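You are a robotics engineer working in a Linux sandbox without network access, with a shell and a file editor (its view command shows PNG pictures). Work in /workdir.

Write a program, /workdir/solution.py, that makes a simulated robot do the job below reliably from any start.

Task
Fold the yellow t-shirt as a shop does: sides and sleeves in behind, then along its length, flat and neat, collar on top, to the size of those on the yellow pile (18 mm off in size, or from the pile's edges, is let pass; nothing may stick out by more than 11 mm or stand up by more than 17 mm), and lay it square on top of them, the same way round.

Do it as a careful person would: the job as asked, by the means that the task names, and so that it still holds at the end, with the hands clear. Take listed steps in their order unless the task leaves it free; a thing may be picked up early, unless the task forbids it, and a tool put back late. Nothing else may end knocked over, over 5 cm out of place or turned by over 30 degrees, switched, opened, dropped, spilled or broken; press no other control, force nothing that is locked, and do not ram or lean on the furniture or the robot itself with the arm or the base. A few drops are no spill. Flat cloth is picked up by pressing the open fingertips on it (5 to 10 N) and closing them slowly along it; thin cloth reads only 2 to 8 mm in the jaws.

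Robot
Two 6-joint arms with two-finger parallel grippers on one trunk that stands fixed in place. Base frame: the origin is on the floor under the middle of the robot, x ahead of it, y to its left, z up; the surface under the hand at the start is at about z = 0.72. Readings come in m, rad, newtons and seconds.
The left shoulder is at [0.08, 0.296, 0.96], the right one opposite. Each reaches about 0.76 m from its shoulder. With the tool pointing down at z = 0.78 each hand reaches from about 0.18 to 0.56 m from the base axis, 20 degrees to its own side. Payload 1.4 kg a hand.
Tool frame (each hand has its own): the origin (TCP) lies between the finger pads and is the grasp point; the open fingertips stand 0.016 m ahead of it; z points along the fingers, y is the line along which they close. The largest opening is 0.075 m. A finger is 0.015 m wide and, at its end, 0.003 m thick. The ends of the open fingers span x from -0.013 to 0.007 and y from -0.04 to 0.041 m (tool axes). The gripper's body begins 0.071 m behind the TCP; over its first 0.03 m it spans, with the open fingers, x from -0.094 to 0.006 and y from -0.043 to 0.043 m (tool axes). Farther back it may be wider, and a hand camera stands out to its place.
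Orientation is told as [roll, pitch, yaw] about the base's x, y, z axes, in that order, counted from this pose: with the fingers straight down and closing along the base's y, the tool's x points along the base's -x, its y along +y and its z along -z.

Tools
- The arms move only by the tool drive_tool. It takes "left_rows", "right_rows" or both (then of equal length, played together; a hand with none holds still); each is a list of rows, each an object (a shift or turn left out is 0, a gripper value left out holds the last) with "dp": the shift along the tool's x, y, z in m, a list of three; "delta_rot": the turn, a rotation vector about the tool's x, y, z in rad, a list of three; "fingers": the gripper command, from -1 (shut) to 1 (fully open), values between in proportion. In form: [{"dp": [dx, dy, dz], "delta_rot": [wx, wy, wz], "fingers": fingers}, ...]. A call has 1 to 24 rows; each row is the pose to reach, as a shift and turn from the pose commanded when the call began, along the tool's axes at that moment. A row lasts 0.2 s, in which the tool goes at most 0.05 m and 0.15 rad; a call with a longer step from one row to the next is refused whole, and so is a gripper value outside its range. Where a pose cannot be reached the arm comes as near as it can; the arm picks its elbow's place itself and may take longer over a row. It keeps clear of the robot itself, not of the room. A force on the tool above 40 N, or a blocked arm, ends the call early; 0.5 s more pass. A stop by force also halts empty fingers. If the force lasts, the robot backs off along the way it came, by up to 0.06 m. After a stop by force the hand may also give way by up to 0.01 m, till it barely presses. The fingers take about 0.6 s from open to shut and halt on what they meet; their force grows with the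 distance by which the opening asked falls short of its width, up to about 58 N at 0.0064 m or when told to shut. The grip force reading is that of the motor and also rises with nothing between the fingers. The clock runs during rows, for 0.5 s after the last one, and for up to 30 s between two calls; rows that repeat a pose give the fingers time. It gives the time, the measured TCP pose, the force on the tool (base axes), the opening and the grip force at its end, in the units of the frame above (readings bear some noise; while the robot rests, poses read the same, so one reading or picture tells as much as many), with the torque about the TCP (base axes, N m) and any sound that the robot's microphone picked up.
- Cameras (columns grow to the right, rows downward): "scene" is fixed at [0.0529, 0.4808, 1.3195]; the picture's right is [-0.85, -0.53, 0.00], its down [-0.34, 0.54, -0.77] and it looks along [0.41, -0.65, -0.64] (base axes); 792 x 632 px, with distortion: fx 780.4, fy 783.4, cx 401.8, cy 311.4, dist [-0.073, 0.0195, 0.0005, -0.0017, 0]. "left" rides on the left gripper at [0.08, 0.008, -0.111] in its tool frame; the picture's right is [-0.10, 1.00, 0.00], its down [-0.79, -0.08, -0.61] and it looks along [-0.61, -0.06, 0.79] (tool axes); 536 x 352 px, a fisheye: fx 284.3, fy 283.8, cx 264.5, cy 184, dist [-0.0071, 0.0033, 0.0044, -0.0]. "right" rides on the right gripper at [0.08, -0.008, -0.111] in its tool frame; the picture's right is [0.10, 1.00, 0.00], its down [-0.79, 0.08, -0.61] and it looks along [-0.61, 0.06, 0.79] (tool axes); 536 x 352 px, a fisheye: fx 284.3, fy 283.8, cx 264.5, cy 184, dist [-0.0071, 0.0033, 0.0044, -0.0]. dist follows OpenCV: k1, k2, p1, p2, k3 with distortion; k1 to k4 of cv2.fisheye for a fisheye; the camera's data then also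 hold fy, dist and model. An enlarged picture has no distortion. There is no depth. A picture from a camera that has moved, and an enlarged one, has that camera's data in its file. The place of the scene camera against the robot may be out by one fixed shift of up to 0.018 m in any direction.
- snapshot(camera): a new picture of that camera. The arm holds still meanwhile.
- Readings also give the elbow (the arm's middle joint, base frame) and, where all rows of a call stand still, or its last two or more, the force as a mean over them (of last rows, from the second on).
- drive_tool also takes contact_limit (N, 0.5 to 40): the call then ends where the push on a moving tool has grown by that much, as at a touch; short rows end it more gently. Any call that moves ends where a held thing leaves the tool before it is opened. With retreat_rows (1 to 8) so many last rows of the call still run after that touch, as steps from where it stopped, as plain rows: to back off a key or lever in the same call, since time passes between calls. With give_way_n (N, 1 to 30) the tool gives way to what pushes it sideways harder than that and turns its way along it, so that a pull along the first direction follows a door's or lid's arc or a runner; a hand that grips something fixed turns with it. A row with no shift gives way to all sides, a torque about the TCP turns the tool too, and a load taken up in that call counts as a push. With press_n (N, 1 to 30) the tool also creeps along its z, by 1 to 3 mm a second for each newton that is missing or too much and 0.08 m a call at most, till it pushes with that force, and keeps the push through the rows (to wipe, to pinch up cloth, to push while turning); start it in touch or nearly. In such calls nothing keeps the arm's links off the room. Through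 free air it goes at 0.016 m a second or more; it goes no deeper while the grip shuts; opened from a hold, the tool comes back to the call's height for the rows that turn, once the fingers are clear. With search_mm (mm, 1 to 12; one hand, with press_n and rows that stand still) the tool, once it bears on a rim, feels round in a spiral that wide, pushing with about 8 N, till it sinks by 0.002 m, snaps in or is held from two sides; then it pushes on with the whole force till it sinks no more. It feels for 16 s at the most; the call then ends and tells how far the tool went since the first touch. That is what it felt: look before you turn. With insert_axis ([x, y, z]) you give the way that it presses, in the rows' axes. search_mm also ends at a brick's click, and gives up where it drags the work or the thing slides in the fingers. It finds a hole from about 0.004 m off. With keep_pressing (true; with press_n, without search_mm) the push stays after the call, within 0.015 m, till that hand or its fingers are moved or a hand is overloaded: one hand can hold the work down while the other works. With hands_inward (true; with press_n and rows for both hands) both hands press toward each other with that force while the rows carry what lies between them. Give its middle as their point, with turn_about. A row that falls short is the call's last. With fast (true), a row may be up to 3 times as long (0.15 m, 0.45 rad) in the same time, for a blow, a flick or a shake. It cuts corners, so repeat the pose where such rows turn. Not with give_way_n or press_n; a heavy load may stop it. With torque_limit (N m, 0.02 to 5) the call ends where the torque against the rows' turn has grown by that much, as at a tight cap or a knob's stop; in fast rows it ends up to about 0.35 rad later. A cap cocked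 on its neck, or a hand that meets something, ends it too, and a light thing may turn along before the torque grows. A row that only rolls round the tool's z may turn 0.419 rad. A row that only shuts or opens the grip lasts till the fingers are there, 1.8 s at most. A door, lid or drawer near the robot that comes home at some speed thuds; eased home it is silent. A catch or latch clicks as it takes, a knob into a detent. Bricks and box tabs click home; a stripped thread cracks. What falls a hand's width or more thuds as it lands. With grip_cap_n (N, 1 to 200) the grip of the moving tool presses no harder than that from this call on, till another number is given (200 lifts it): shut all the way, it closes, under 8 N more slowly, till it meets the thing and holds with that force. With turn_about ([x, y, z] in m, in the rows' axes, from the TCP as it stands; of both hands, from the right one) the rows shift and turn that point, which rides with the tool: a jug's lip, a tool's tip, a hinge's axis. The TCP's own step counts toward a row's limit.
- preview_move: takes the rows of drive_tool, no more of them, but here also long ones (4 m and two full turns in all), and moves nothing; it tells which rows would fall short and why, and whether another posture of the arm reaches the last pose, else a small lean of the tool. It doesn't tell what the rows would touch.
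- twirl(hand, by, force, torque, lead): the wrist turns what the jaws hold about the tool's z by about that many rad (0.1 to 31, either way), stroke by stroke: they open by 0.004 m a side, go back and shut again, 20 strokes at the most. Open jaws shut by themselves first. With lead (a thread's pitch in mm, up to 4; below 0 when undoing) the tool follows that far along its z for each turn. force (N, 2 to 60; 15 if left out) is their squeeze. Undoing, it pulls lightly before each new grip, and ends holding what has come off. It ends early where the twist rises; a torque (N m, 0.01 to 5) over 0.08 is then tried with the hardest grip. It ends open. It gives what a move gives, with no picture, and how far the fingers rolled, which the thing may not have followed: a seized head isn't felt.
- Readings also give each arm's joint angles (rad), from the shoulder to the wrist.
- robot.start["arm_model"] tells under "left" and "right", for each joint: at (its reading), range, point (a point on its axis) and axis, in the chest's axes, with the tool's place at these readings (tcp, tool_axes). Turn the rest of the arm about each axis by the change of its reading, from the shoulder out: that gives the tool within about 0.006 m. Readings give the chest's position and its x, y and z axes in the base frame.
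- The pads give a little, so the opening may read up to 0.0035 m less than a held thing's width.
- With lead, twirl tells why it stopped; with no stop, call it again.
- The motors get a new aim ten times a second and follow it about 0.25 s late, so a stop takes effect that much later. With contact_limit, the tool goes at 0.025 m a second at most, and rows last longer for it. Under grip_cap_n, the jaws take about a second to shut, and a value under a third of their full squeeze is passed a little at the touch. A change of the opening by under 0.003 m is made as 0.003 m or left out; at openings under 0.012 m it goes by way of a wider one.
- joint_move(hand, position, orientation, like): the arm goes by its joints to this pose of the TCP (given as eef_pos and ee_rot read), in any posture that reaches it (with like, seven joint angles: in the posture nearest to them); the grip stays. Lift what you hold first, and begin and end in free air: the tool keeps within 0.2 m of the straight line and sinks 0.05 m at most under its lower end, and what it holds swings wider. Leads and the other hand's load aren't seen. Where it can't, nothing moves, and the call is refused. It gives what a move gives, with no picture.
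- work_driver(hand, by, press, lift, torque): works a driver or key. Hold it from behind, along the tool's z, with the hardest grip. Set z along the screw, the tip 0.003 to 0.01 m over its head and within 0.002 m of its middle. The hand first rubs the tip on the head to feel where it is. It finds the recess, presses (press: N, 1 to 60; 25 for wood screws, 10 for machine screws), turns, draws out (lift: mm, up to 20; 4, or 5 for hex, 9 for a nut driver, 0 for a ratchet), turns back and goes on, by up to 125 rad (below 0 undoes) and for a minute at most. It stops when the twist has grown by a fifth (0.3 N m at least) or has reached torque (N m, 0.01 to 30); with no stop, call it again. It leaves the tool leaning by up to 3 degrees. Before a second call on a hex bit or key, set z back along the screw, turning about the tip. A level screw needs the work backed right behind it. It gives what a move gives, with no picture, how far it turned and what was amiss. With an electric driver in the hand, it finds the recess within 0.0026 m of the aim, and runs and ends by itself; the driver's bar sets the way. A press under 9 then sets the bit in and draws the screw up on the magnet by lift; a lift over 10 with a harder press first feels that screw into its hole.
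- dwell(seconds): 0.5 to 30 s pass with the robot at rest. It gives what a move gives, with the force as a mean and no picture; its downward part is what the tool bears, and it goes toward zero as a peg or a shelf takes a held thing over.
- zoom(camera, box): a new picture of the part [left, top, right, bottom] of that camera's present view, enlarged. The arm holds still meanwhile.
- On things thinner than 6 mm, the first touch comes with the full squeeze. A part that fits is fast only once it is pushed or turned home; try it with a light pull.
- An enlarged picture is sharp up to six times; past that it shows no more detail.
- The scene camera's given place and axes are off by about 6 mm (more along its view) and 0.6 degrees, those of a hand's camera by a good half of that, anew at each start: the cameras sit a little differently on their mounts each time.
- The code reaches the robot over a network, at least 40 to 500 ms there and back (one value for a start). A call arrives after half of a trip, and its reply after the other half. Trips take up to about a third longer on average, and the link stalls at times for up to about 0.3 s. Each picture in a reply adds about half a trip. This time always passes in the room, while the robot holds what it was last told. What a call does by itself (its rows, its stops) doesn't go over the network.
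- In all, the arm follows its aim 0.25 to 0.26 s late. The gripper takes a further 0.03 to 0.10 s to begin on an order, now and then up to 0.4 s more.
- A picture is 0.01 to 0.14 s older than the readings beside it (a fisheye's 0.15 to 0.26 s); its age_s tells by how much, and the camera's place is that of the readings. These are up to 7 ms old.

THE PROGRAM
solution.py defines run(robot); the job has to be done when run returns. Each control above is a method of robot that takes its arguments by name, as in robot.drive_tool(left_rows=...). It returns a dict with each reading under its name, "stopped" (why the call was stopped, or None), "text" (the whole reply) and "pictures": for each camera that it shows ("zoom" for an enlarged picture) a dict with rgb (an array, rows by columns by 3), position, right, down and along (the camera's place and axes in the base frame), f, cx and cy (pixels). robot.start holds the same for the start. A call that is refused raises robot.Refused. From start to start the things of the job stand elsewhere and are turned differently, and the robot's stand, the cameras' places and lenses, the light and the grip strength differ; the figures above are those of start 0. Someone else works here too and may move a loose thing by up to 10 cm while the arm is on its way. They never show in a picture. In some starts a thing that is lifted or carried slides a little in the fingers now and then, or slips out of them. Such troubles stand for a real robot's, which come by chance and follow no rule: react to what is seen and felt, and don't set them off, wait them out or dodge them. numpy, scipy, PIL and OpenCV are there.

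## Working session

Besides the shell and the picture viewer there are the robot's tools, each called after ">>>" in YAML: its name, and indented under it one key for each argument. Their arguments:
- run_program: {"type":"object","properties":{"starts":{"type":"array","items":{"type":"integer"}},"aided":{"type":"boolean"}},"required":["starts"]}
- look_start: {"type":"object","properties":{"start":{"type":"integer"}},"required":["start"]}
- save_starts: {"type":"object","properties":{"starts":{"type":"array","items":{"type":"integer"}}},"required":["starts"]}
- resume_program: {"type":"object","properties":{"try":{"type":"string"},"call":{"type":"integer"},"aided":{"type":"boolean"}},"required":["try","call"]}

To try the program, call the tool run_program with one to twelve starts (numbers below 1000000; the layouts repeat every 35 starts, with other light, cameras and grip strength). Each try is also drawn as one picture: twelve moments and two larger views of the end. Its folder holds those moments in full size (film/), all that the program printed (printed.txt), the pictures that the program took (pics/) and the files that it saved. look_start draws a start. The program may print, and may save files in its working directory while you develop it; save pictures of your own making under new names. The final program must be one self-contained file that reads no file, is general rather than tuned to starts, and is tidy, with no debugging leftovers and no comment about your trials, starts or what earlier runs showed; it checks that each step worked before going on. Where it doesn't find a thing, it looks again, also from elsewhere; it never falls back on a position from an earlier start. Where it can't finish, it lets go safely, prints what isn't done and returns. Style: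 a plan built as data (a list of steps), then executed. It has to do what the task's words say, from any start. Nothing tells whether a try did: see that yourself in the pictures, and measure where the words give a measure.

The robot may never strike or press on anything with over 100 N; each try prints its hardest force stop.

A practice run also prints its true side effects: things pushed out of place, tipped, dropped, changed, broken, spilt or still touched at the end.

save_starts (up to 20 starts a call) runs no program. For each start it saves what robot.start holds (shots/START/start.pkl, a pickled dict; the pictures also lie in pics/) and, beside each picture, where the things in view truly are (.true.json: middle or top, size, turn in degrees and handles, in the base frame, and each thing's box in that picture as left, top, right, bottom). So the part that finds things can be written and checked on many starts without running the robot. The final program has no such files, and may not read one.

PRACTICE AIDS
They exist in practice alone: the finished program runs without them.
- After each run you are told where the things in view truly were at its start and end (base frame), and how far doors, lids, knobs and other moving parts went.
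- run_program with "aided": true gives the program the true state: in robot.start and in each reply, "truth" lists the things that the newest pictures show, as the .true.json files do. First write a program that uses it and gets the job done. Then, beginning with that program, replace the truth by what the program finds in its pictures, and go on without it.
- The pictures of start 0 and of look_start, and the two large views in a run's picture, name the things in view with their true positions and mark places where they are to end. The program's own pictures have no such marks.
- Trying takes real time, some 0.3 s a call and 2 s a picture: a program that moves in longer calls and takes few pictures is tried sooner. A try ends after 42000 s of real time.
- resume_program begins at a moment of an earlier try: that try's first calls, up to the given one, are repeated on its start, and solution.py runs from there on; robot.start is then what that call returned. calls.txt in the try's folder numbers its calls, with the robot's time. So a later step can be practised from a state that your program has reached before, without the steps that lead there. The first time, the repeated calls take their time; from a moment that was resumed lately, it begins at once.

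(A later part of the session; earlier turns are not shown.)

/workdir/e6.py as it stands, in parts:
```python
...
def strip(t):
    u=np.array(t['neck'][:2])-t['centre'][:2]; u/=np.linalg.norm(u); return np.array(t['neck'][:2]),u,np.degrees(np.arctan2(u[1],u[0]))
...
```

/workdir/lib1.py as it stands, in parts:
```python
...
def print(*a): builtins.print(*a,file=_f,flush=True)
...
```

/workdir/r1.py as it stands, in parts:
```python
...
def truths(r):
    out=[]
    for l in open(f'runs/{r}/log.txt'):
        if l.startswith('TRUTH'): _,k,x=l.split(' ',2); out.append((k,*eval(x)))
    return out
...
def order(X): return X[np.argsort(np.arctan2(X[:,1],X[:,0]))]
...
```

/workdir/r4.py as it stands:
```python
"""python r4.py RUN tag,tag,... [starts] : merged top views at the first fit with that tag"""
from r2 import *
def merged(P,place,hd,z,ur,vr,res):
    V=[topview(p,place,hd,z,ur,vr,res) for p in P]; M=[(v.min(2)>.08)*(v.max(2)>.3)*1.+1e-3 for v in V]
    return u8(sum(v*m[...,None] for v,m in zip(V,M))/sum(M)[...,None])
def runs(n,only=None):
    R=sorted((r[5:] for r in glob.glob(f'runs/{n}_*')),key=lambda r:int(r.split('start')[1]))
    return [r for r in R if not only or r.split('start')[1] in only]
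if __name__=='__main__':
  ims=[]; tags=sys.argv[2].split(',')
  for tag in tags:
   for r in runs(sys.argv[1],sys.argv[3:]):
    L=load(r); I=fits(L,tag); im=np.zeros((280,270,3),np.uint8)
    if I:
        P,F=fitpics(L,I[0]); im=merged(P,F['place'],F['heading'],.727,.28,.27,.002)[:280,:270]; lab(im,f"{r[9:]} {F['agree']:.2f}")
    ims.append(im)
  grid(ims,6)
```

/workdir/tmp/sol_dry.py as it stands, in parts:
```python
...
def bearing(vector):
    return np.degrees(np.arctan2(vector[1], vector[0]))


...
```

>>> run_program:
  starts: [5,3,4,26,7,13,16,30,9,29,34,8]
  aided: true

```text
start 5: the program ran to its end; ended at 191 s after 136 calls; force stops 3, the hardest at 49 N; side effects: ht pile was pushed out of place; picture: runs/021_start5/film.png
truly, at the start (base frame, m): yellow t-shirt middle [0.42, -0.006, 0.722], its own corners (two of the hem, then the upper outer ends) [[0.163, 0.18, 0.722], [0.158, -0.185, 0.723], [0.543, -0.282, 0.723], [0.551, 0.266, 0.723]], the middle of its top edge [0.644, -0.01, 0.722], 100% lying open; folded yellow t-shirt middle [0.328, -0.399, 0.772], turned -76.0 degrees; folded yellow t-shirt middle [0.34, -0.393, 0.751], turned -75.0 degrees; folded yellow t-shirt middle [0.333, -0.389, 0.73], turned -78.0 degrees; red tape gun middle [0.364, 0.464, 0.749], turned 10.0 degrees
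truly, at the end (base frame, m): yellow t-shirt middle [0.349, 0.076, 0.738], its own corners (two of the hem, then the upper outer ends) [[0.39, 0.099, 0.74], [0.387, 0.057, 0.737], [0.399, 0.126, 0.724], [0.397, 0.013, 0.748]], the middle of its top edge [0.475, 0.048, 0.722], 27% lying open; folded yellow t-shirt middle [0.387, -0.267, 0.772], turned -92.0 degrees; folded yellow t-shirt middle [0.396, -0.27, 0.751], turned -91.0 degrees; folded yellow t-shirt middle [0.39, -0.267, 0.73], turned -94.0 degrees; red tape gun middle [0.364, 0.464, 0.749], turned 10.0 degrees
Not done: lay the shirt on the pile (a move was stopped: stopped in row 5 (right hand): the force on the tool passed its limit at 49 N (the readings are from after the stop); the commanded pose is now the measured one).

start 3: the program ran to its end; ended at 186 s after 134 calls; force stops 3, the hardest at 57 N; side effects: ht pile was pushed out of place; picture: runs/021_start3/film.png
truly, at the start (base frame, m): yellow t-shirt middle [0.506, -0.073, 0.722], its own corners (two of the hem, then the upper outer ends) [[0.275, 0.144, 0.722], [0.223, -0.217, 0.723], [0.593, -0.363, 0.723], [0.67, 0.18, 0.723]], the middle of its top edge [0.728, -0.105, 0.722], 100% lying open; folded yellow t-shirt middle [0.475, -0.548, 0.772], turned -88.0 degrees; folded yellow t-shirt middle [0.488, -0.547, 0.751], turned -87.0 degrees; folded yellow t-shirt middle [0.479, -0.544, 0.73], turned -90.0 degrees; red tape gun middle [0.414, 0.364, 0.749], turned 10.0 degrees
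truly, at the end (base frame, m): yellow t-shirt middle [0.341, 0.086, 0.736], its own corners (two of the hem, then the upper outer ends) [[0.4, 0.134, 0.741], [0.387, 0.059, 0.731], [0.399, 0.105, 0.722], [0.392, 0.056, 0.744]], the middle of its top edge [0.471, 0.082, 0.722], 30% lying open; red tape gun middle [0.414, 0.364, 0.749], turned 10.0 degrees; folded yellow t-shirt middle [0.408, -0.255, 0.772], turned -81.0 degrees; folded yellow t-shirt middle [0.421, -0.25, 0.751], turned -80.0 degrees; folded yellow t-shirt middle [0.414, -0.246, 0.73], turned -83.0 degrees; brown carton right wall middle [0.39, 0.595, 0.724], turned to 2.0 degrees (shut 90.0, open 0.0); brown carton right bottom flap middle [0.308, 0.595, 0.724], turned to -0.0 degrees (shut 90.0, open 0.0); brown carton back wall middle [0.39, 0.63, 0.731], turned to 178.0 degrees (shut 90.0, open 0.0); brown carton back top flap middle [0.477, 0.63, 0.731], turned to 0.0 degrees (shut 90.0, open 0.0)
truly, parts that move: brown carton right wall turns from 90 (shut) to 0 (open) degrees: 2 at the start, 2 to 2 on the way, 2 at the end; brown carton right bottom flap turns from 90 (shut) to 0 (open) degrees: -0 at the start, -0 to -0 on the way, -0 at the end; brown carton right top flap turns from 90 (shut) to 0 (open) degrees: -0 at the start, -0 to -0 on the way, -0 at the end; brown carton back wall turns from 90 (shut) to 0 (open) degrees: 178 at the start, 178 to 178 on the way, 178 at the end; brown carton back top flap turns from 90 (shut) to 0 (open) degrees: 0 at the start, 0 to 0 on the way, 0 at the end; brown carton back bottom flap turns from 90 (shut) to 0 (open) degrees: 0 at the start, 0 to 0 on the way, 0 at the end
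Not done: lay the shirt on the pile (a move was stopped: stopped in row 2 (right hand): the force on the tool passed its limit at 54 N (the readings are from after the stop); the commanded pose is now the measured one).

start 4: the program ran to its end; ended at 187 s after 133 calls; force stops 3, the hardest at 46 N; side effects: ht pile was pushed out of place; picture: runs/021_start4/film.png
truly, at the start (base frame, m): yellow t-shirt middle [0.434, 0.064, 0.722], its own corners (two of the hem, then the upper outer ends) [[0.173, 0.245, 0.722], [0.175, -0.12, 0.723], [0.562, -0.21, 0.723], [0.559, 0.339, 0.723]], the middle of its top edge [0.658, 0.065, 0.722], 100% lying open; folded yellow t-shirt middle [0.31, -0.403, 0.772], turned -90.0 degrees; red tape gun middle [0.364, 0.464, 0.749], turned 10.0 degrees; folded yellow t-shirt middle [0.321, -0.404, 0.751], turned -89.0 degrees; folded yellow t-shirt middle [0.313, -0.4, 0.73], turned -92.0 degrees
truly, at the end (base frame, m): yellow t-shirt middle [0.343, 0.082, 0.735], its own corners (two of the hem, then the upper outer ends) [[0.393, 0.104, 0.738], [0.377, 0.023, 0.743], [0.411, 0.096, 0.721], [0.394, 0.037, 0.735]], the middle of its top edge [0.472, 0.079, 0.722], 30% lying open; folded yellow t-shirt middle [0.385, -0.259, 0.772], turned -92.0 degrees; folded yellow t-shirt middle [0.394, -0.262, 0.751], turned -91.0 degrees; folded yellow t-shirt middle [0.388, -0.258, 0.73], turned -94.0 degrees; red tape gun middle [0.364, 0.464, 0.749], turned 10.0 degrees
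truly, parts that move: brown carton right top flap turns from 90 (shut) to 0 (open) degrees: -0 at the start, -0 to -0 on the way, -0 at the end; brown carton right wall turns from 90 (shut) to 0 (open) degrees: 2 at the start, 2 to 2 on the way, 2 at the end
Not done: lay the shirt on the pile (a move was stopped: stopped in row 4 (right hand): the force on the tool passed its limit at 46 N (the readings are from after the stop); the commanded pose is now the measured one).

start 26: the program ran to its end; ended at 242 s after 134 calls; force stops 3, the hardest at 45 N; side effects: ht pile was pushed out of place; picture: runs/021_start26/film.png
truly, at the start (base frame, m): yellow t-shirt middle [0.481, 0.152, 0.722], its own corners (two of the hem, then the upper outer ends) [[0.219, 0.331, 0.722], [0.224, -0.034, 0.723], [0.612, -0.12, 0.723], [0.604, 0.428, 0.723]], the middle of its top edge [0.705, 0.155, 0.722], 100% lying open; folded yellow t-shirt middle [0.483, -0.343, 0.772], turned -86.0 degrees; folded yellow t-shirt middle [0.496, -0.34, 0.751], turned -85.0 degrees; folded yellow t-shirt middle [0.489, -0.337, 0.73], turned -88.0 degrees; red tape gun middle [0.414, 0.564, 0.749], turned 10.0 degrees
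truly, at the end (base frame, m): yellow t-shirt middle [0.355, 0.081, 0.737], its own corners (two of the hem, then the upper outer ends) [[0.407, 0.137, 0.722], [0.368, 0.078, 0.721], [0.417, 0.125, 0.737], [0.406, 0.029, 0.729]], the middle of its top edge [0.479, 0.073, 0.722], 27% lying open; folded yellow t-shirt middle [0.431, -0.253, 0.772], turned -82.0 degrees; folded yellow t-shirt middle [0.443, -0.248, 0.751], turned -81.0 degrees; folded yellow t-shirt middle [0.437, -0.244, 0.73], turned -84.0 degrees; red tape gun middle [0.414, 0.564, 0.749], turned 10.0 degrees
truly, parts that move: brown carton right top flap turns from 90 (shut) to 0 (open) degrees: -0 at the start, -0 to -0 on the way, -0 at the end
Not done: lay the shirt on the pile (a move was stopped: stopped in row 3 (right hand): the force on the tool passed its limit at 42 N (the readings are from after the stop); the commanded pose is now the measured one).

start 7: the program ran to its end; ended at 134 s after 84 calls; force stops 0; side effects: none; picture: runs/021_start7/film.png
truly, at the start (base frame, m): yellow t-shirt middle [0.52, 0.118, 0.722], its own corners (two of the hem, then the upper outer ends) [[0.272, 0.316, 0.722], [0.25, -0.048, 0.723], [0.63, -0.163, 0.722], [0.663, 0.385, 0.723]], the middle of its top edge [0.744, 0.105, 0.722], 100% lying open; folded yellow t-shirt middle [0.405, -0.291, 0.772], turned -96.0 degrees; folded yellow t-shirt middle [0.414, -0.297, 0.751], turned -95.0 degrees; folded yellow t-shirt middle [0.408, -0.293, 0.73], turned -98.0 degrees; red tape gun middle [0.414, 0.564, 0.749], turned 10.0 degrees
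truly, at the end (base frame, m): yellow t-shirt middle [0.338, 0.072, 0.734], its own corners (two of the hem, then the upper outer ends) [[0.405, 0.104, 0.733], [0.397, 0.044, 0.725], [0.409, 0.087, 0.723], [0.396, 0.034, 0.736]], the middle of its top edge [0.465, 0.06, 0.722], 30% lying open; folded yellow t-shirt middle [0.405, -0.291, 0.772], turned -96.0 degrees; folded yellow t-shirt middle [0.408, -0.293, 0.73], turned -98.0 degrees; folded yellow t-shirt middle [0.414, -0.297, 0.751], turned -95.0 degrees
truly, parts that move: brown carton right top flap turns from 90 (shut) to 0 (open) degrees: -0 at the start, -0 to -0 on the way, -0 at the end
Not done: fold the shirt along its length (a move was stopped: stopped in row 2 (right hand): the arm was blocked (hand on the robot's body); the commanded pose is now the measured one).
Not done: draw the pile within reach.
Not done: lay the shirt on the pile.

start 13: the program ran to its end; ended at 193 s after 134 calls; force stops 3, the hardest at 48 N; side effects: ht pile was pushed out of place; picture: runs/021_start13/film.png
truly, at the start (base frame, m): yellow t-shirt middle [0.471, -0.071, 0.722], its own corners (two of the hem, then the upper outer ends) [[0.222, 0.126, 0.722], [0.202, -0.239, 0.723], [0.583, -0.352, 0.723], [0.612, 0.196, 0.723]], the middle of its top edge [0.695, -0.083, 0.722], 100% lying open; folded yellow t-shirt middle [0.343, -0.514, 0.772], turned -76.0 degrees; folded yellow t-shirt middle [0.355, -0.508, 0.751], turned -75.0 degrees; folded yellow t-shirt middle [0.348, -0.504, 0.73], turned -77.0 degrees; red tape gun middle [0.364, 0.364, 0.749], turned 10.0 degrees
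truly, at the end (base frame, m): yellow t-shirt middle [0.335, 0.075, 0.736], its own corners (two of the hem, then the upper outer ends) [[0.398, 0.131, 0.722], [0.399, 0.039, 0.724], [0.396, 0.11, 0.725], [0.388, 0.032, 0.74]], the middle of its top edge [0.465, 0.062, 0.722], 29% lying open; red tape gun middle [0.364, 0.364, 0.749], turned 10.0 degrees; folded yellow t-shirt middle [0.378, -0.269, 0.772], turned -93.0 degrees; folded yellow t-shirt middle [0.386, -0.272, 0.751], turned -92.0 degrees; folded yellow t-shirt middle [0.38, -0.269, 0.73], turned -94.0 degrees
truly, parts that move: brown carton right bottom flap turns from 90 (shut) to 0 (open) degrees: -0 at the start, -0 to -0 on the way, -0 at the end; brown carton back top flap turns from 90 (shut) to 0 (open) degrees: 0 at the start, 0 to 0 on the way, 0 at the end; brown carton right wall turns from 90 (shut) to 0 (open) degrees: 2 at the start, 2 to 2 on the way, 2 at the end; brown carton right top flap turns from 90 (shut) to 0 (open) degrees: -0 at the start, -0 to -0 on the way, -0 at the end; brown carton back wall turns from 90 (shut) to 0 (open) degrees: 178 at the start, 178 to 178 on the way, 178 at the end
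Not done: lay the shirt on the pile (a move was stopped: stopped in row 4 (right hand): the force on the tool passed its limit at 42 N (the readings are from after the stop); the commanded pose is now the measured one).

start 16: the program ran to its end; ended at 158 s after 118 calls; force stops 3, the hardest at 42 N; side effects: none; picture: runs/021_start16/film.png
truly, at the start (base frame, m): yellow t-shirt middle [0.458, 0.095, 0.722], its own corners (two of the hem, then the upper outer ends) [[0.199, 0.278, 0.722], [0.198, -0.087, 0.723], [0.584, -0.18, 0.722], [0.585, 0.369, 0.723]], the middle of its top edge [0.682, 0.095, 0.722], 100% lying open; folded yellow t-shirt middle [0.355, -0.312, 0.772], turned -74.0 degrees; folded yellow t-shirt middle [0.367, -0.307, 0.751], turned -73.0 degrees; folded yellow t-shirt middle [0.36, -0.302, 0.73], turned -75.0 degrees; red tape gun middle [0.364, 0.564, 0.749], turned 10.0 degrees
truly, at the end (base frame, m): yellow t-shirt middle [0.336, 0.059, 0.735], its own corners (two of the hem, then the upper outer ends) [[0.332, 0.081, 0.721], [0.325, 0.035, 0.721], [0.383, 0.104, 0.734], [0.401, 0.029, 0.726]], the middle of its top edge [0.468, 0.036, 0.722], 29% lying open; folded yellow t-shirt middle [0.367, -0.279, 0.772], turned -82.0 degrees; folded yellow t-shirt middle [0.38, -0.274, 0.751], turned -81.0 degrees; folded yellow t-shirt middle [0.373, -0.27, 0.73], turned -83.0 degrees; red tape gun middle [0.364, 0.564, 0.749], turned 10.0 degrees
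Not done: lay the shirt on the pile (a move was stopped: stopped in row 3 (left hand): the force on the tool passed its limit at 42 N (the readings are from after the stop); the commanded pose is now the measured one).

start 30: the program ran to its end; ended at 135 s after 86 calls; force stops 0; side effects: none; picture: runs/021_start30/film.png
truly, at the start (base frame, m): yellow t-shirt middle [0.475, -0.042, 0.722], its own corners (two of the hem, then the upper outer ends) [[0.227, 0.157, 0.722], [0.204, -0.207, 0.723], [0.584, -0.324, 0.723], [0.619, 0.224, 0.723]], the middle of its top edge [0.699, -0.056, 0.722], 100% lying open; folded yellow t-shirt middle [0.396, -0.445, 0.772], turned -106.0 degrees; folded yellow t-shirt middle [0.404, -0.456, 0.751], turned -105.0 degrees; folded yellow t-shirt middle [0.4, -0.447, 0.73], turned -107.0 degrees
truly, at the end (base frame, m): yellow t-shirt middle [0.328, 0.065, 0.733], its own corners (two of the hem, then the upper outer ends) [[0.333, 0.088, 0.721], [0.33, 0.041, 0.721], [0.389, 0.09, 0.721], [0.383, 0.032, 0.726]], the middle of its top edge [0.476, 0.063, 0.722], 33% lying open
truly, parts that move: brown carton right top flap turns from 90 (shut) to 0 (open) degrees: -0 at the start, -0 to -0 on the way, -0 at the end; brown carton right bottom flap turns from 90 (shut) to 0 (open) degrees: -0 at the start, -0 to -0 on the way, -0 at the end; brown carton right wall turns from 90 (shut) to 0 (open) degrees: 2 at the start, 2 to 2 on the way, 2 at the end
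Not done: fold the shirt along its length (the shirt is not to be seen as it should lie).
Not done: draw the pile within reach.
Not done: lay the shirt on the pile.

start 9: the program ran to its end; ended at 158 s after 118 calls; force stops 3, the hardest at 47 N; side effects: ht pile was pushed out of place; picture: runs/021_start9/film.png
truly, at the start (base frame, m): yellow t-shirt middle [0.504, 0.095, 0.722], its own corners (two of the hem, then the upper outer ends) [[0.235, 0.264, 0.722], [0.255, -0.101, 0.723], [0.645, -0.172, 0.722], [0.616, 0.376, 0.722]], the middle of its top edge [0.728, 0.108, 0.722], 100% lying open; red tape gun middle [0.414, 0.514, 0.749], turned 10.0 degrees
truly, at the end (base frame, m): yellow t-shirt middle [0.339, 0.073, 0.733], its own corners (two of the hem, then the upper outer ends) [[0.352, 0.093, 0.721], [0.351, 0.051, 0.721], [0.393, 0.112, 0.733], [0.399, 0.035, 0.737]], the middle of its top edge [0.469, 0.062, 0.722], 29% lying open; folded yellow t-shirt middle [0.416, -0.266, 0.772], turned -81.0 degrees; folded yellow t-shirt middle [0.428, -0.261, 0.751], turned -80.0 degrees; folded yellow t-shirt middle [0.422, -0.257, 0.73], turned -82.0 degrees; red tape gun middle [0.414, 0.514, 0.749], turned 10.0 degrees
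truly, parts that move: brown carton right top flap turns from 90 (shut) to 0 (open) degrees: -0 at the start, -0 to -0 on the way, -0 at the end; brown carton right wall turns from 90 (shut) to 0 (open) degrees: 2 at the start, 2 to 2 on the way, 2 at the end
Not done: lay the shirt on the pile (a move was stopped: stopped in row 3 (right hand): the force on the tool passed its limit at 40 N (the readings are from after the stop); the commanded pose is now the measured one).

start 29: the program ran to its end; ended at 162 s after 120 calls; force stops 3, the hardest at 44 N; side effects: ht pile was pushed out of place; picture: runs/021_start29/film.png
truly, at the start (base frame, m): yellow t-shirt middle [0.428, 0.082, 0.722], its own corners (two of the hem, then the upper outer ends) [[0.158, 0.249, 0.722], [0.18, -0.115, 0.723], [0.571, -0.184, 0.723], [0.538, 0.364, 0.723]], the middle of its top edge [0.652, 0.096, 0.722], 100% lying open; red tape gun middle [0.364, 0.514, 0.749], turned 10.0 degrees
truly, at the end (base frame, m): yellow t-shirt middle [0.336, 0.053, 0.734], its own corners (two of the hem, then the upper outer ends) [[0.365, 0.094, 0.721], [0.346, 0.023, 0.721], [0.397, 0.05, 0.724], [0.403, 0.042, 0.728]], the middle of its top edge [0.461, 0.049, 0.722], 30% lying open; folded yellow t-shirt middle [0.403, -0.285, 0.772], turned -84.0 degrees; folded yellow t-shirt middle [0.416, -0.28, 0.751], turned -83.0 degrees; folded yellow t-shirt middle [0.41, -0.277, 0.73], turned -85.0 degrees; red tape gun middle [0.364, 0.514, 0.749], turned 10.0 degrees
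Not done: lay the shirt on the pile (a move was stopped: stopped in row 8 (left hand): the force on the tool passed its limit at 41 N (the readings are from after the stop); the commanded pose is now the measured one).

start 34: the program ran to its end; ended at 159 s after 102 calls; force stops 0; side effects: ht pile was pushed out of place; picture: runs/021_start34/film.png
truly, at the start (base frame, m): yellow t-shirt middle [0.439, 0.097, 0.722], its own corners (two of the hem, then the upper outer ends) [[0.173, 0.27, 0.722], [0.187, -0.095, 0.723], [0.576, -0.172, 0.723], [0.555, 0.376, 0.723]], the middle of its top edge [0.663, 0.106, 0.722], 100% lying open; folded yellow t-shirt middle [0.316, -0.333, 0.772], turned -96.0 degrees; red tape gun middle [0.364, 0.514, 0.749], turned 10.0 degrees; folded yellow t-shirt middle [0.324, -0.34, 0.751], turned -95.0 degrees; folded yellow t-shirt middle [0.319, -0.336, 0.73], turned -98.0 degrees
truly, at the end (base frame, m): yellow t-shirt middle [0.334, 0.067, 0.735], its own corners (two of the hem, then the upper outer ends) [[0.39, 0.102, 0.722], [0.365, 0.053, 0.721], [0.39, 0.066, 0.721], [0.406, 0.068, 0.724]], the middle of its top edge [0.463, 0.069, 0.722], 31% lying open; folded yellow t-shirt middle [0.374, -0.264, 0.772], turned -99.0 degrees; folded yellow t-shirt middle [0.382, -0.274, 0.751], turned -98.0 degrees; folded yellow t-shirt middle [0.377, -0.27, 0.73], turned -101.0 degrees
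truly, parts that move: brown carton right top flap turns from 90 (shut) to 0 (open) degrees: -0 at the start, -0 to -0 on the way, -0 at the end; brown carton right wall turns from 90 (shut) to 0 (open) degrees: 2 at the start, 2 to 2 on the way, 2 at the end
Not done: draw the pile within reach (the pile is not within reach of both hands).
Not done: lay the shirt on the pile.

start 8: the program ran to its end; ended at 158 s after 118 calls; force stops 3, the hardest at 49 N; side effects: ht pile was pushed out of place; picture: runs/021_start8/film.png
truly, at the start (base frame, m): yellow t-shirt middle [0.539, 0.093, 0.722], its own corners (two of the hem, then the upper outer ends) [[0.281, 0.278, 0.722], [0.277, -0.087, 0.723], [0.663, -0.183, 0.723], [0.669, 0.366, 0.723]], the middle of its top edge [0.763, 0.09, 0.722], 100% lying open; folded yellow t-shirt middle [0.352, -0.369, 0.772], turned -87.0 degrees; folded yellow t-shirt middle [0.365, -0.366, 0.751], turned -86.0 degrees; folded yellow t-shirt middle [0.358, -0.363, 0.73], turned -88.0 degrees; red tape gun middle [0.414, 0.514, 0.749], turned 10.0 degrees
truly, at the end (base frame, m): yellow t-shirt middle [0.35, 0.058, 0.734], its own corners (two of the hem, then the upper outer ends) [[0.379, 0.097, 0.721], [0.362, 0.019, 0.721], [0.398, 0.046, 0.727], [0.411, 0.056, 0.722]], the middle of its top edge [0.479, 0.054, 0.722], 31% lying open; folded yellow t-shirt middle [0.38, -0.282, 0.772], turned -95.0 degrees; folded yellow t-shirt middle [0.391, -0.282, 0.751], turned -93.0 degrees; folded yellow t-shirt middle [0.385, -0.278, 0.73], turned -95.0 degrees; red tape gun middle [0.414, 0.514, 0.749], turned 10.0 degrees
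truly, parts that move: brown carton right top flap turns from 90 (shut) to 0 (open) degrees: -0 at the start, -0 to -0 on the way, -0 at the end
Not done: lay the shirt on the pile (a move was stopped: stopped in row 3 (left hand): the force on the tool passed its limit at 44 N (the readings are from after the stop); the commanded pose is now the measured one).
```

```bash
cd /workdir; for s in 5 3 16; do echo == $s; grep -n -A14 "TRUTH fetch_pile" runs/021_start$s/log.txt | cut -c1-220 | tail -13; grep -n -B3 -A3 "stopped in row" runs/021_start$s/log.txt | cut -c1-200 | head -24; done
```

```text
== 5
177-      l [0.4507 0.17   0.8402] off [-0.4 -0.2  0.1] F [-3.2, 0.2, -0.6] 0.055
178-      r [ 0.4189 -0.0529  0.8421] off [ 1.2 -1.2  2. ] F [1.4, 0.4, 0.8] 0.055
179-  FIT 98 PACKET [0.3536 0.0814] -7.5 [ -2   5 -11   9   0 -13   1   2  12  -2] 44 0.79 cpu 0.02
180-99 lay_on_pile/move/follow 5 t=154.9 real=3842 
181-      l [0.4522 0.1761 0.7642] off [-0.  -1.1 -1. ] F [-1.0, -0.3, 1.0] 0.055
182-      r [ 0.415  -0.0395  0.7652] off [-2.8  0.5  0. ] F [3.4, 1.1, -0.5] 0.055
183-  FIT 101 PACKET [0.3457 0.0861] -11.7 [ -2   4 -10   6   1 -13   1   2  10   2] 18 0.82 cpu 0.02
184-102 lay_on_pile/move/follow 4 t=156.9 real=3869 
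185-      l [0.4514 0.1736 0.7362] off [ 0.1  2.4 10.1] F [-1.8, 5.1, 22.8] 0.0547
186-      r [ 0.4179 -0.036   0.7326] off [-0.8 -2.   6.5] F [-4.1, -6.8, 20.8] 0.0549
187-103 lay_on_pile/go/follow 11 t=158.6 real=3932 stopped in row 5 (left hand): the force on the tool passed its limit at 42 N (the readings are from after the stop); the commanded pose is now the measured one
188-      l [0.454  0.1866 0.7292] off [ 3.6 32.   8.2] F [2.7, 4.9, 13.7] 0.0217
189-      r [ 0.4164 -0.0499  0.7257] off [ -6.6 -31.9   4.7] F [1.4, -2.4, 11.9] 0.0221
184-102 lay_on_pile/move/follow 4 t=156.9 real=3869 
185-      l [0.4514 0.1736 0.7362] off [ 0.1  2.4 10.1] F [-1.8, 5.1, 22.8] 0.0547
186-      r [ 0.4179 -0.036   0.7326] off [-0.8 -2.   6.5] F [-4.1, -6.8, 20.8] 0.0549
187:103 lay_on_pile/go/follow 11 t=158.6 real=3932 stopped in row 5 (left hand): the force on the tool passed its limit at 42 N (the readings are from after the stop); the commanded pose is now the me
188-      l [0.454  0.1866 0.7292] off [ 3.6 32.   8.2] F [2.7, 4.9, 13.7] 0.0217
189-      r [ 0.4164 -0.0499  0.7257] off [ -6.6 -31.9   4.7] F [1.4, -2.4, 11.9] 0.0221
190:TROUBLE a move was stopped: stopped in row 5 (left hand): the force on the tool passed its limit at 42 N (the readings are from after the stop); the commanded pose is now the measured one
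191-106 let_go/move/follow 5 t=160.7 real=4016 
192-      l [0.4545 0.1858 0.7268] off [ 0.5 -0.8 -2.4] F [1.0, 1.3, 9.0] 0.0218
193-      r [ 0.4167 -0.0494  0.7247] off [ 0.2  0.5 -1. ] F [-1.9, -3.6, 9.2] 0.0222
--
209-117 lay_on_pile/move/follow 4 t=172.6 real=4128 
210-      l [0.4475 0.172  0.7364] off [ 1.8  1.4 10.3] F [1.2, 5.1, 22.0] 0.0545
211-      r [ 0.406  -0.0417  0.7333] off [ 0.4 -1.9  7.1] F [-1.0, -7.4, 21.2] 0.0549
212:118 lay_on_pile/go/follow 11 t=173.7 real=4155 stopped in row 3 (right hand): the force on the tool passed its limit at 43 N (the readings are from after the stop); the commanded pose is now the m
213-      l [0.4492 0.177  0.7357] off [ 4.8 22.9 14.7] F [2.1, 3.2, 5.0] 0.0431
214-      r [ 0.4063 -0.0439  0.7333] off [ -4.1 -20.1  12.3] F [1.0, -3.1, 14.6] 0.0512
215:TROUBLE a move was stopped: stopped in row 3 (right hand): the force on the tool passed its limit at 43 N (the readings are from after the stop); the commanded pose is now the measured one
216-121 let_go/release/follow 5 t=175.8 real=4209 
217-      l [0.445  0.1765 0.7963] off [-4.2 -0.5 -4.3] F [1.5, 0.4, -3.5] 0.04
218-      r [ 0.4021 -0.0457  0.7908] off [-4.2 -1.8 -7.5] F [0.3, 0.3, -3.0] 0.0401
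--
231-131 lay_on_pile/move/follow 4 t=185.9 real=4265 
232-      l [0.4471 0.1725 0.7361] off [ 2.5  0.1 10. ] F [2.2, 5.5, 23.6] 0.0546
== 3
180-      l [0.4427 0.1993 0.8477] off [-2.  -0.3 -0.5] F [-5.2, -0.5, 0.5] 0.0597
181-      r [ 0.4349 -0.0485  0.8474] off [ 0.5 -2.  -0.8] F [3.5, 1.3, -1.0] 0.06
182-  FIT 98 PACKET [0.3623 0.0893] -2.4 [ -3  18  -8  15  -8 -13   4 -11  15  -9] 42 1.0 cpu 0.01
183-99 lay_on_pile/move/follow 5 t=157.0 real=4088 
184-      l [0.4479 0.2012 0.774 ] off [ 0.5 -0.1  0.8] F [1.3, -0.4, 0.5] 0.0597
185-      r [ 0.4356 -0.0291  0.7739] off [0.  0.  0.7] F [-2.3, -1.9, 1.7] 0.06
186-  FIT 101 PACKET [0.3547 0.0899] -2.8 [ -2  20  -7  17  -6 -13   5 -13  10 -11] 19 0.95 cpu 0.02
187-102 lay_on_pile/move/follow 4 t=158.7 real=4096 
188-      l [0.4479 0.1953 0.7415] off [ 0.8 -0.   7.3] F [-1.9, 5.2, 14.1] 0.0594
189-      r [ 0.4347 -0.0248  0.7465] off [-1.2 -1.7 12.3] F [-2.3, -15.5, 29.1] 0.0595
190-103 lay_on_pile/go/follow 14 t=159.6 real=4098 stopped in row 2 (right hand): the force on the tool passed its limit at 48 N (the readings are from after the stop); the commanded pose is now the measured one
191-      l [0.4464 0.1946 0.7433] off [-3.5  7.8 22.3] F [-3.3, -0.9, 2.0] 0.0597
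192-      r [ 0.4358 -0.0254  0.7494] off [ -3.8 -10.4  28.4] F [1.3, -5.5, 9.5] 0.0598
187-102 lay_on_pile/move/follow 4 t=158.7 real=4096 
188-      l [0.4479 0.1953 0.7415] off [ 0.8 -0.   7.3] F [-1.9, 5.2, 14.1] 0.0594
189-      r [ 0.4347 -0.0248  0.7465] off [-1.2 -1.7 12.3] F [-2.3, -15.5, 29.1] 0.0595
190:103 lay_on_pile/go/follow 14 t=159.6 real=4098 stopped in row 2 (right hand): the force on the tool passed its limit at 48 N (the readings are from after the stop); the commanded pose is now the m
191-      l [0.4464 0.1946 0.7433] off [-3.5  7.8 22.3] F [-3.3, -0.9, 2.0] 0.0597
192-      r [ 0.4358 -0.0254  0.7494] off [ -3.8 -10.4  28.4] F [1.3, -5.5, 9.5] 0.0598
193:TROUBLE a move was stopped: stopped in row 2 (right hand): the force on the tool passed its limit at 48 N (the readings are from after the stop); the commanded pose is now the measured one
194-106 let_go/release/follow 5 t=161.4 real=4122 
195-      l [0.4462 0.1953 0.8059] off [-0.2  0.7 -2.5] F [3.5, 0.3, -1.9] 0.0398
196-      r [ 0.4332 -0.0239  0.8084] off [-2.5  1.5 -6. ] F [0.2, 0.4, -2.6] 0.0398
--
209-116 lay_on_pile/move/follow 4 t=170.8 real=4161 
210-      l [0.4439 0.1967 0.742 ] off [-0.2  0.2  7.8] F [-2.4, 6.3, 16.8] 0.0592
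211-      r [ 0.4239 -0.0248  0.7466] off [ 4.8 -0.6 12.4] F [-1.8, -16.6, 31.4] 0.0592
212:117 lay_on_pile/go/follow 14 t=171.8 real=4166 stopped in row 2 (right hand): the force on the tool passed its limit at 57 N (the readings are from after the stop); the commanded pose is now the m
213-      l [0.4428 0.1962 0.7438] off [-3.5  8.4 22.8] F [-0.1, 0.9, 1.0] 0.0597
214-      r [ 0.4236 -0.0251  0.7461] off [ 0.3 -8.9 25.1] F [1.8, -5.7, 11.2] 0.0595
215:TROUBLE a move was stopped: stopped in row 2 (right hand): the force on the tool passed its limit at 57 N (the readings are from after the stop); the commanded pose is now the measured one
216-120 let_go/release/follow 5 t=173.6 real=4199 
217-      l [0.4433 0.1957 0.806 ] off [ 0.5 -0.5 -2.8] F [-0.3, 0.4, -2.4] 0.0398
218-      r [ 0.4204 -0.0248  0.8063] off [-3.2  0.3 -4.7] F [0.3, -0.9, -3.0] 0.0394
--
231-130 lay_on_pile/move/follow 4 t=183.1 real=4239 
232-      l [0.4481 0.1954 0.7416] off [-0.7 -0.4  7.4] F [-2.2, 4.7, 14.4] 0.0592
== 16
147-      l [0.4409 0.1842 0.8391] off [-1.1  0.3 -1. ] F [0.6, -0.8, 0.6] 0.0549
148-      r [ 0.4427 -0.0552  0.8414] off [-0.4 -1.   1.3] F [0.9, -0.3, 1.2] 0.0549
149-  FIT 82 PACKET [0.3547 0.0631] -0.6 [  1  11 -11  15   0 -13   1   1   9 -13] 47 0.94 cpu 0.02
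150-83 lay_on_pile/move/follow 5 t=126.5 real=3260 
151-      l [0.4405 0.1732 0.7667] off [ 0.5 -1.   1.6] F [-0.5, 0.6, 0.8] 0.0549
152-      r [ 0.4311 -0.0499  0.766 ] off [-1.3  1.3  0.9] F [-0.3, -0.6, 0.5] 0.0549
153-  FIT 85 PACKET [0.3528 0.0612] -1.0 [  2  12 -14  18  -2 -17   3   1  11 -13] 36 0.95 cpu 0.01
154-86 lay_on_pile/move/follow 4 t=128.3 real=3269 
155-      l [0.4378 0.1708 0.7363] off [ 0.3  2.2 10.1] F [-2.2, 6.4, 28.1] 0.0546
156-      r [ 0.4286 -0.051   0.7277] off [0.6 0.1 1.6] F [-1.5, -2.4, 6.1] 0.0549
157-87 lay_on_pile/go/follow 11 t=129.4 real=3303 stopped in row 3 (left hand): the force on the tool passed its limit at 42 N (the readings are from after the stop); the commanded pose is now the measured one
158-      l [0.4389 0.1738 0.7359] off [ 0.3 21.7 14.9] F [2.0, 3.8, 16.8] 0.0489
159-      r [ 0.4278 -0.0516  0.7262] off [ -2.7 -17.    5.2] F [1.5, -0.5, -0.5] 0.0432
154-86 lay_on_pile/move/follow 4 t=128.3 real=3269 
155-      l [0.4378 0.1708 0.7363] off [ 0.3  2.2 10.1] F [-2.2, 6.4, 28.1] 0.0546
156-      r [ 0.4286 -0.051   0.7277] off [0.6 0.1 1.6] F [-1.5, -2.4, 6.1] 0.0549
157:87 lay_on_pile/go/follow 11 t=129.4 real=3303 stopped in row 3 (left hand): the force on the tool passed its limit at 42 N (the readings are from after the stop); the commanded pose is now the mea
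158-      l [0.4389 0.1738 0.7359] off [ 0.3 21.7 14.9] F [2.0, 3.8, 16.8] 0.0489
159-      r [ 0.4278 -0.0516  0.7262] off [ -2.7 -17.    5.2] F [1.5, -0.5, -0.5] 0.0432
160:TROUBLE a move was stopped: stopped in row 3 (left hand): the force on the tool passed its limit at 42 N (the readings are from after the stop); the commanded pose is now the measured one
161-90 let_go/release/follow 5 t=131.5 real=3404 
162-      l [0.4356 0.174  0.7919] off [-3.3  0.2 -9. ] F [-0.8, 0.0, -1.4] 0.0399
163-      r [ 0.4269 -0.0514  0.7894] off [-0.9  0.2 -1.8] F [0.1, -0.1, -2.9] 0.0402
--
176-100 lay_on_pile/move/follow 4 t=141.3 real=3455 
177-      l [0.4368 0.17   0.7364] off [ 1.2  1.4 10.3] F [-1.8, 8.0, 26.0] 0.0546
178-      r [ 0.4247 -0.0508  0.7277] off [-0.8 -0.   1.6] F [1.2, -0.3, 1.7] 0.0549
179:101 lay_on_pile/go/follow 11 t=142.7 real=3499 stopped in row 4 (left hand): the force on the tool passed its limit at 40 N (the readings are from after the stop); the commanded pose is now the me
180-      l [0.4381 0.1775 0.733 ] off [ 1.5 25.5 12. ] F [0.9, 1.9, 17.8] 0.0405
181-      r [ 0.4252 -0.0506  0.725 ] off [ -2.9 -16.3   4. ] F [2.5, 1.7, -2.0] 0.033
182:TROUBLE a move was stopped: stopped in row 4 (left hand): the force on the tool passed its limit at 40 N (the readings are from after the stop); the commanded pose is now the measured one
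183-104 let_go/release/follow 5 t=144.7 real=3566 
184-      l [0.4329 0.1757 0.7896] off [-5.2 -1.8 -8.4] F [0.3, -0.7, -2.9] 0.0408
185-      r [ 0.4233 -0.0502  0.7897] off [-1.9  0.5 -0.2] F [0.0, 0.4, -1.3] 0.0399
--
198-114 lay_on_pile/move/follow 4 t=154.6 real=3605 
199-      l [0.4385 0.1707 0.7362] off [ 1.3  0.6 10.1] F [-2.5, 4.7, 26.6] 0.0543
```

```bash
cd /workdir; python r4.py 021 sides_are_in,packet_is_folded; python - <<'E'
from r4 import *
for r in runs('021'):
    T=truths(r); v=eval(open(f'runs/{r}/log.txt').readline()[4:])
    print(r[9:],v['CUFFING'],v['FOLD_HEIGHT'],[l.strip()[8:50] for l in open(f'runs/{r}/log.txt') if l.startswith('TROUBLE')][:3])
    for k,t,pl in T:
        if t and k in('turn_strip','turn_hem_under','fold_in_half'):
            nk=np.array(t['neck'][:2]); c=np.array(t['corners'])[:,:2]; hem=c[np.argsort(np.linalg.norm(c-nk,axis=1))[2:]].mean(0); h=bearing(nk-hem); o=nk
            print('   ',k[:9],f(order(loc(t['corners'],(nk+hem)/2,h))),'own',f(loc(t['own_corners'],o,h)),t['top_z'],t['lies_open'],round(h))
E
```

```text
3 True 0.135 ['a move was stopped: stopped in row 2 (righ', 'a move was stopped: stopped in row 2 (righ', 'a move was stopped: stopped in row 2 (righ']
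    turn_stri (-236  -99) ( 231 -101) ( 221  110) (-233   99) own (-468   34) (-466  -23) ( -91   26) ( -88  -21) 0.745 0.55 -4
    turn_hem_ (-175  -98) ( 180 -101) ( 173  110) (-195   98) own (-317   72) (-325   -5) ( -86   28) ( -87  -22) 0.759 0.45 -4
    fold_in_h (-109 -108) ( 101 -110) ( 102  109) (-114  108) own ( -72   49) ( -83  -26) ( -72   20) ( -77  -28) 0.762 0.3 -2
4 True 0.135 ['a move was stopped: stopped in row 4 (righ', 'a move was stopped: stopped in row 4 (left', 'a move was stopped: stopped in row 4 (righ']
    turn_stri (-238  -96) ( 221 -122) ( 222  103) (-233   96) own (-470   27) (-467  -21) ( -79   20) ( -82  -54) 0.739 0.55 -4
    turn_hem_ (-179  -93) ( 171 -123) ( 176  102) (-193   93) own (-327   40) (-334  -48) ( -78   22) ( -84  -53) 0.758 0.46 -4
    fold_in_h (-120 -103) (  95 -130) ( 106  110) (-112  103) own ( -80   19) ( -90  -61) ( -62   12) ( -74  -46) 0.763 0.3 -4
5 True 0.135 ['a move was stopped: stopped in row 5 (left', 'a move was stopped: stopped in row 3 (righ', 'a move was stopped: stopped in row 5 (righ']
    turn_stri (-234  -84) ( 236  -92) ( 218  102) (-236   84) own (-473   17) (-467    3) ( -95   56) ( -82  -52) 0.74 0.5 -5
    turn_hem_ (-182  -86) ( 182  -92) ( 171  102) (-186   86) own (-342   33) (-338  -20) ( -93   59) ( -84  -51) 0.76 0.41 -6
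    fold_in_h (-106  -91) ( 121  -87) (  98  106) (-120   91) own ( -91   35) ( -86   -6) ( -87   64) ( -69  -47) 0.767 0.27 -10
7 True 0.16 ['a move was stopped: stopped in row 2 (righ', 'the left hand does not get where it should']
    turn_stri (-240  -90) ( 225 -112) ( 224  103) (-235   90) own (-472   21) (-470  -15) ( -89   34) ( -90  -35) 0.743 0.53 -5
    turn_hem_ (-187  -94) ( 170 -113) ( 166  108) (-177   94) own (-323   39) (-312  -20) ( -87   36) ( -89  -34) 0.761 0.44 -4
    fold_in_h (-119  -98) ( 107 -121) ( 107  108) (-114   98) own ( -64   36) ( -65  -23) ( -58   20) ( -65  -33) 0.753 0.3 -7
8 False 0.175 ['a move was stopped: stopped in row 3 (left', 'a move was stopped: stopped in row 3 (left', 'a move was stopped: stopped in row 3 (left']
    turn_stri (-241 -102) ( 225 -112) ( 223  108) (-233  102) own (-471   38) (-475  -35) ( -96   32) ( -89  -31) 0.741 0.56 -3
    turn_hem_ (-241 -102) ( 225 -112) ( 223  108) (-233  102) own (-471   38) (-475  -35) ( -96   32) ( -89  -31) 0.741 0.56 -3
    fold_in_h (-116 -102) (  95 -128) (  94  129) (-112  102) own (-101   38) (-115  -40) ( -80  -11) ( -68    0) 0.758 0.31 -3
9 False 0.145 ['a move was stopped: stopped in row 4 (righ', 'a move was stopped: stopped in row 4 (righ', 'a move was stopped: stopped in row 3 (righ']
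    turn_stri (-241  -91) ( 230 -101) ( 221  110) (-235   91) own (-475   24) (-475  -15) ( -93   51) ( -83  -44) 0.74 0.54 -2
    turn_hem_ (-241  -91) ( 230 -101) ( 221  110) (-235   91) own (-475   24) (-475  -15) ( -93   51) ( -83  -44) 0.74 0.54 -2
    fold_in_h (-118 -100) ( 110 -102) ( 100  118) (-115  100) own (-118   24) (-117  -17) ( -78   45) ( -68  -30) 0.752 0.29 -3
13 True 0.16 ['a move was stopped: stopped in row 4 (righ', 'a move was stopped: stopped in row 4 (righ', 'a move was stopped: stopped in row 4 (righ']
    turn_stri (-239  -94) ( 229 -103) ( 224  101) (-235   94) own (-473   26) (-473  -16) ( -81   51) ( -86  -48) 0.741 0.53 -4
    turn_hem_ (-188  -94) ( 178 -103) ( 172  101) (-180   94) own (-337   61) (-329  -32) ( -81   51) ( -85  -49) 0.764 0.44 -3
    fold_in_h (-119  -97) ( 108 -110) (  99  109) (-114   97) own ( -74   61) ( -63  -30) ( -73   40) ( -73  -38) 0.761 0.29 -6
16 False 0.145 ['a move was stopped: stopped in row 3 (left', 'a move was stopped: stopped in row 4 (left', 'a move was stopped: stopped in row 3 (left']
    turn_stri (-241  -92) ( 228  -92) ( 220  118) (-232   92) own (-466   21) (-477  -18) (-103   70) ( -76  -31) 0.743 0.52 -3
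    turn_hem_ (-241  -92) ( 228  -92) ( 220  118) (-232   92) own (-466   21) (-477  -18) (-103   70) ( -76  -31) 0.743 0.52 -3
    fold_in_h (-107  -91) ( 114  -94) (  94  120) (-123   91) own (-140   29) (-142  -16) ( -92   58) ( -66  -14) 0.76 0.29 -6
26 True 0.16 ['a move was stopped: stopped in row 2 (righ', 'a move was stopped: stopped in row 2 (righ', 'a move was stopped: stopped in row 3 (righ']
    turn_stri (-239  -88) ( 234  -92) ( 222  110) (-237   88) own (-474   13) (-476   -8) (-102   62) ( -79  -50) 0.741 0.51 -2
    turn_hem_ (-199  -82) ( 184  -92) ( 170  110) (-174   82) own (-340   49) (-367   -9) ( -99   64) ( -78  -51) 0.758 0.4 -4
    fold_in_h (-112  -93) ( 112 -101) ( 102  108) (-111   93) own ( -73   60) (-109    0) ( -63   48) ( -69  -47) 0.764 0.27 -3
29 False 0.175 ['a move was stopped: stopped in row 5 (righ', 'a move was stopped: stopped in row 6 (left', 'a move was stopped: stopped in row 8 (left']
    turn_stri (-241  -99) ( 223 -114) ( 223  106) (-229   99) own (-468   44) (-474  -31) ( -84   39) ( -85  -40) 0.749 0.56 -1
    turn_hem_ (-241  -99) ( 223 -114) ( 223  106) (-229   99) own (-468   44) (-474  -31) ( -84   39) ( -85  -40) 0.749 0.56 -1
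    fold_in_h (-115 -100) (  96 -123) (  97  131) (-113  100) own ( -96   47) (-116  -26) ( -64    0) ( -59   -6) 0.755 0.31 1
30 False 0.145 ['a move was stopped: stopped in row 5 (righ', 'the shirt is not to be seen as it should l', 'the shirt is not to be seen as it should l']
    turn_stri (-240  -95) ( 227 -112) ( 224  109) (-237   95) own (-474   28) (-471  -20) ( -90   30) ( -85  -49) 0.738 0.55 -3
    turn_hem_ (-240  -95) ( 227 -112) ( 224  109) (-237   95) own (-474   28) (-471  -20) ( -90   30) ( -85  -49) 0.738 0.55 -3
34 False 0.175 ['the pile is not within reach of both hands', 'the pile is not within reach of both hands', 'the pile is not within reach of both hands']
    turn_stri (-238  -93) ( 225 -110) ( 222   97) (-236   93) own (-475   26) (-464  -12) ( -80   19) ( -86  -44) 0.745 0.54 -1
    turn_hem_ (-238  -93) ( 225 -110) ( 222   97) (-236   93) own (-475   26) (-464  -12) ( -80   19) ( -86  -44) 0.745 0.54 -1
    fold_in_h (-120  -98) ( 104 -114) (  93  131) (-111   98) own ( -72   34) ( -98  -14) ( -73   -1) ( -57    0) 0.763 0.31 1
```

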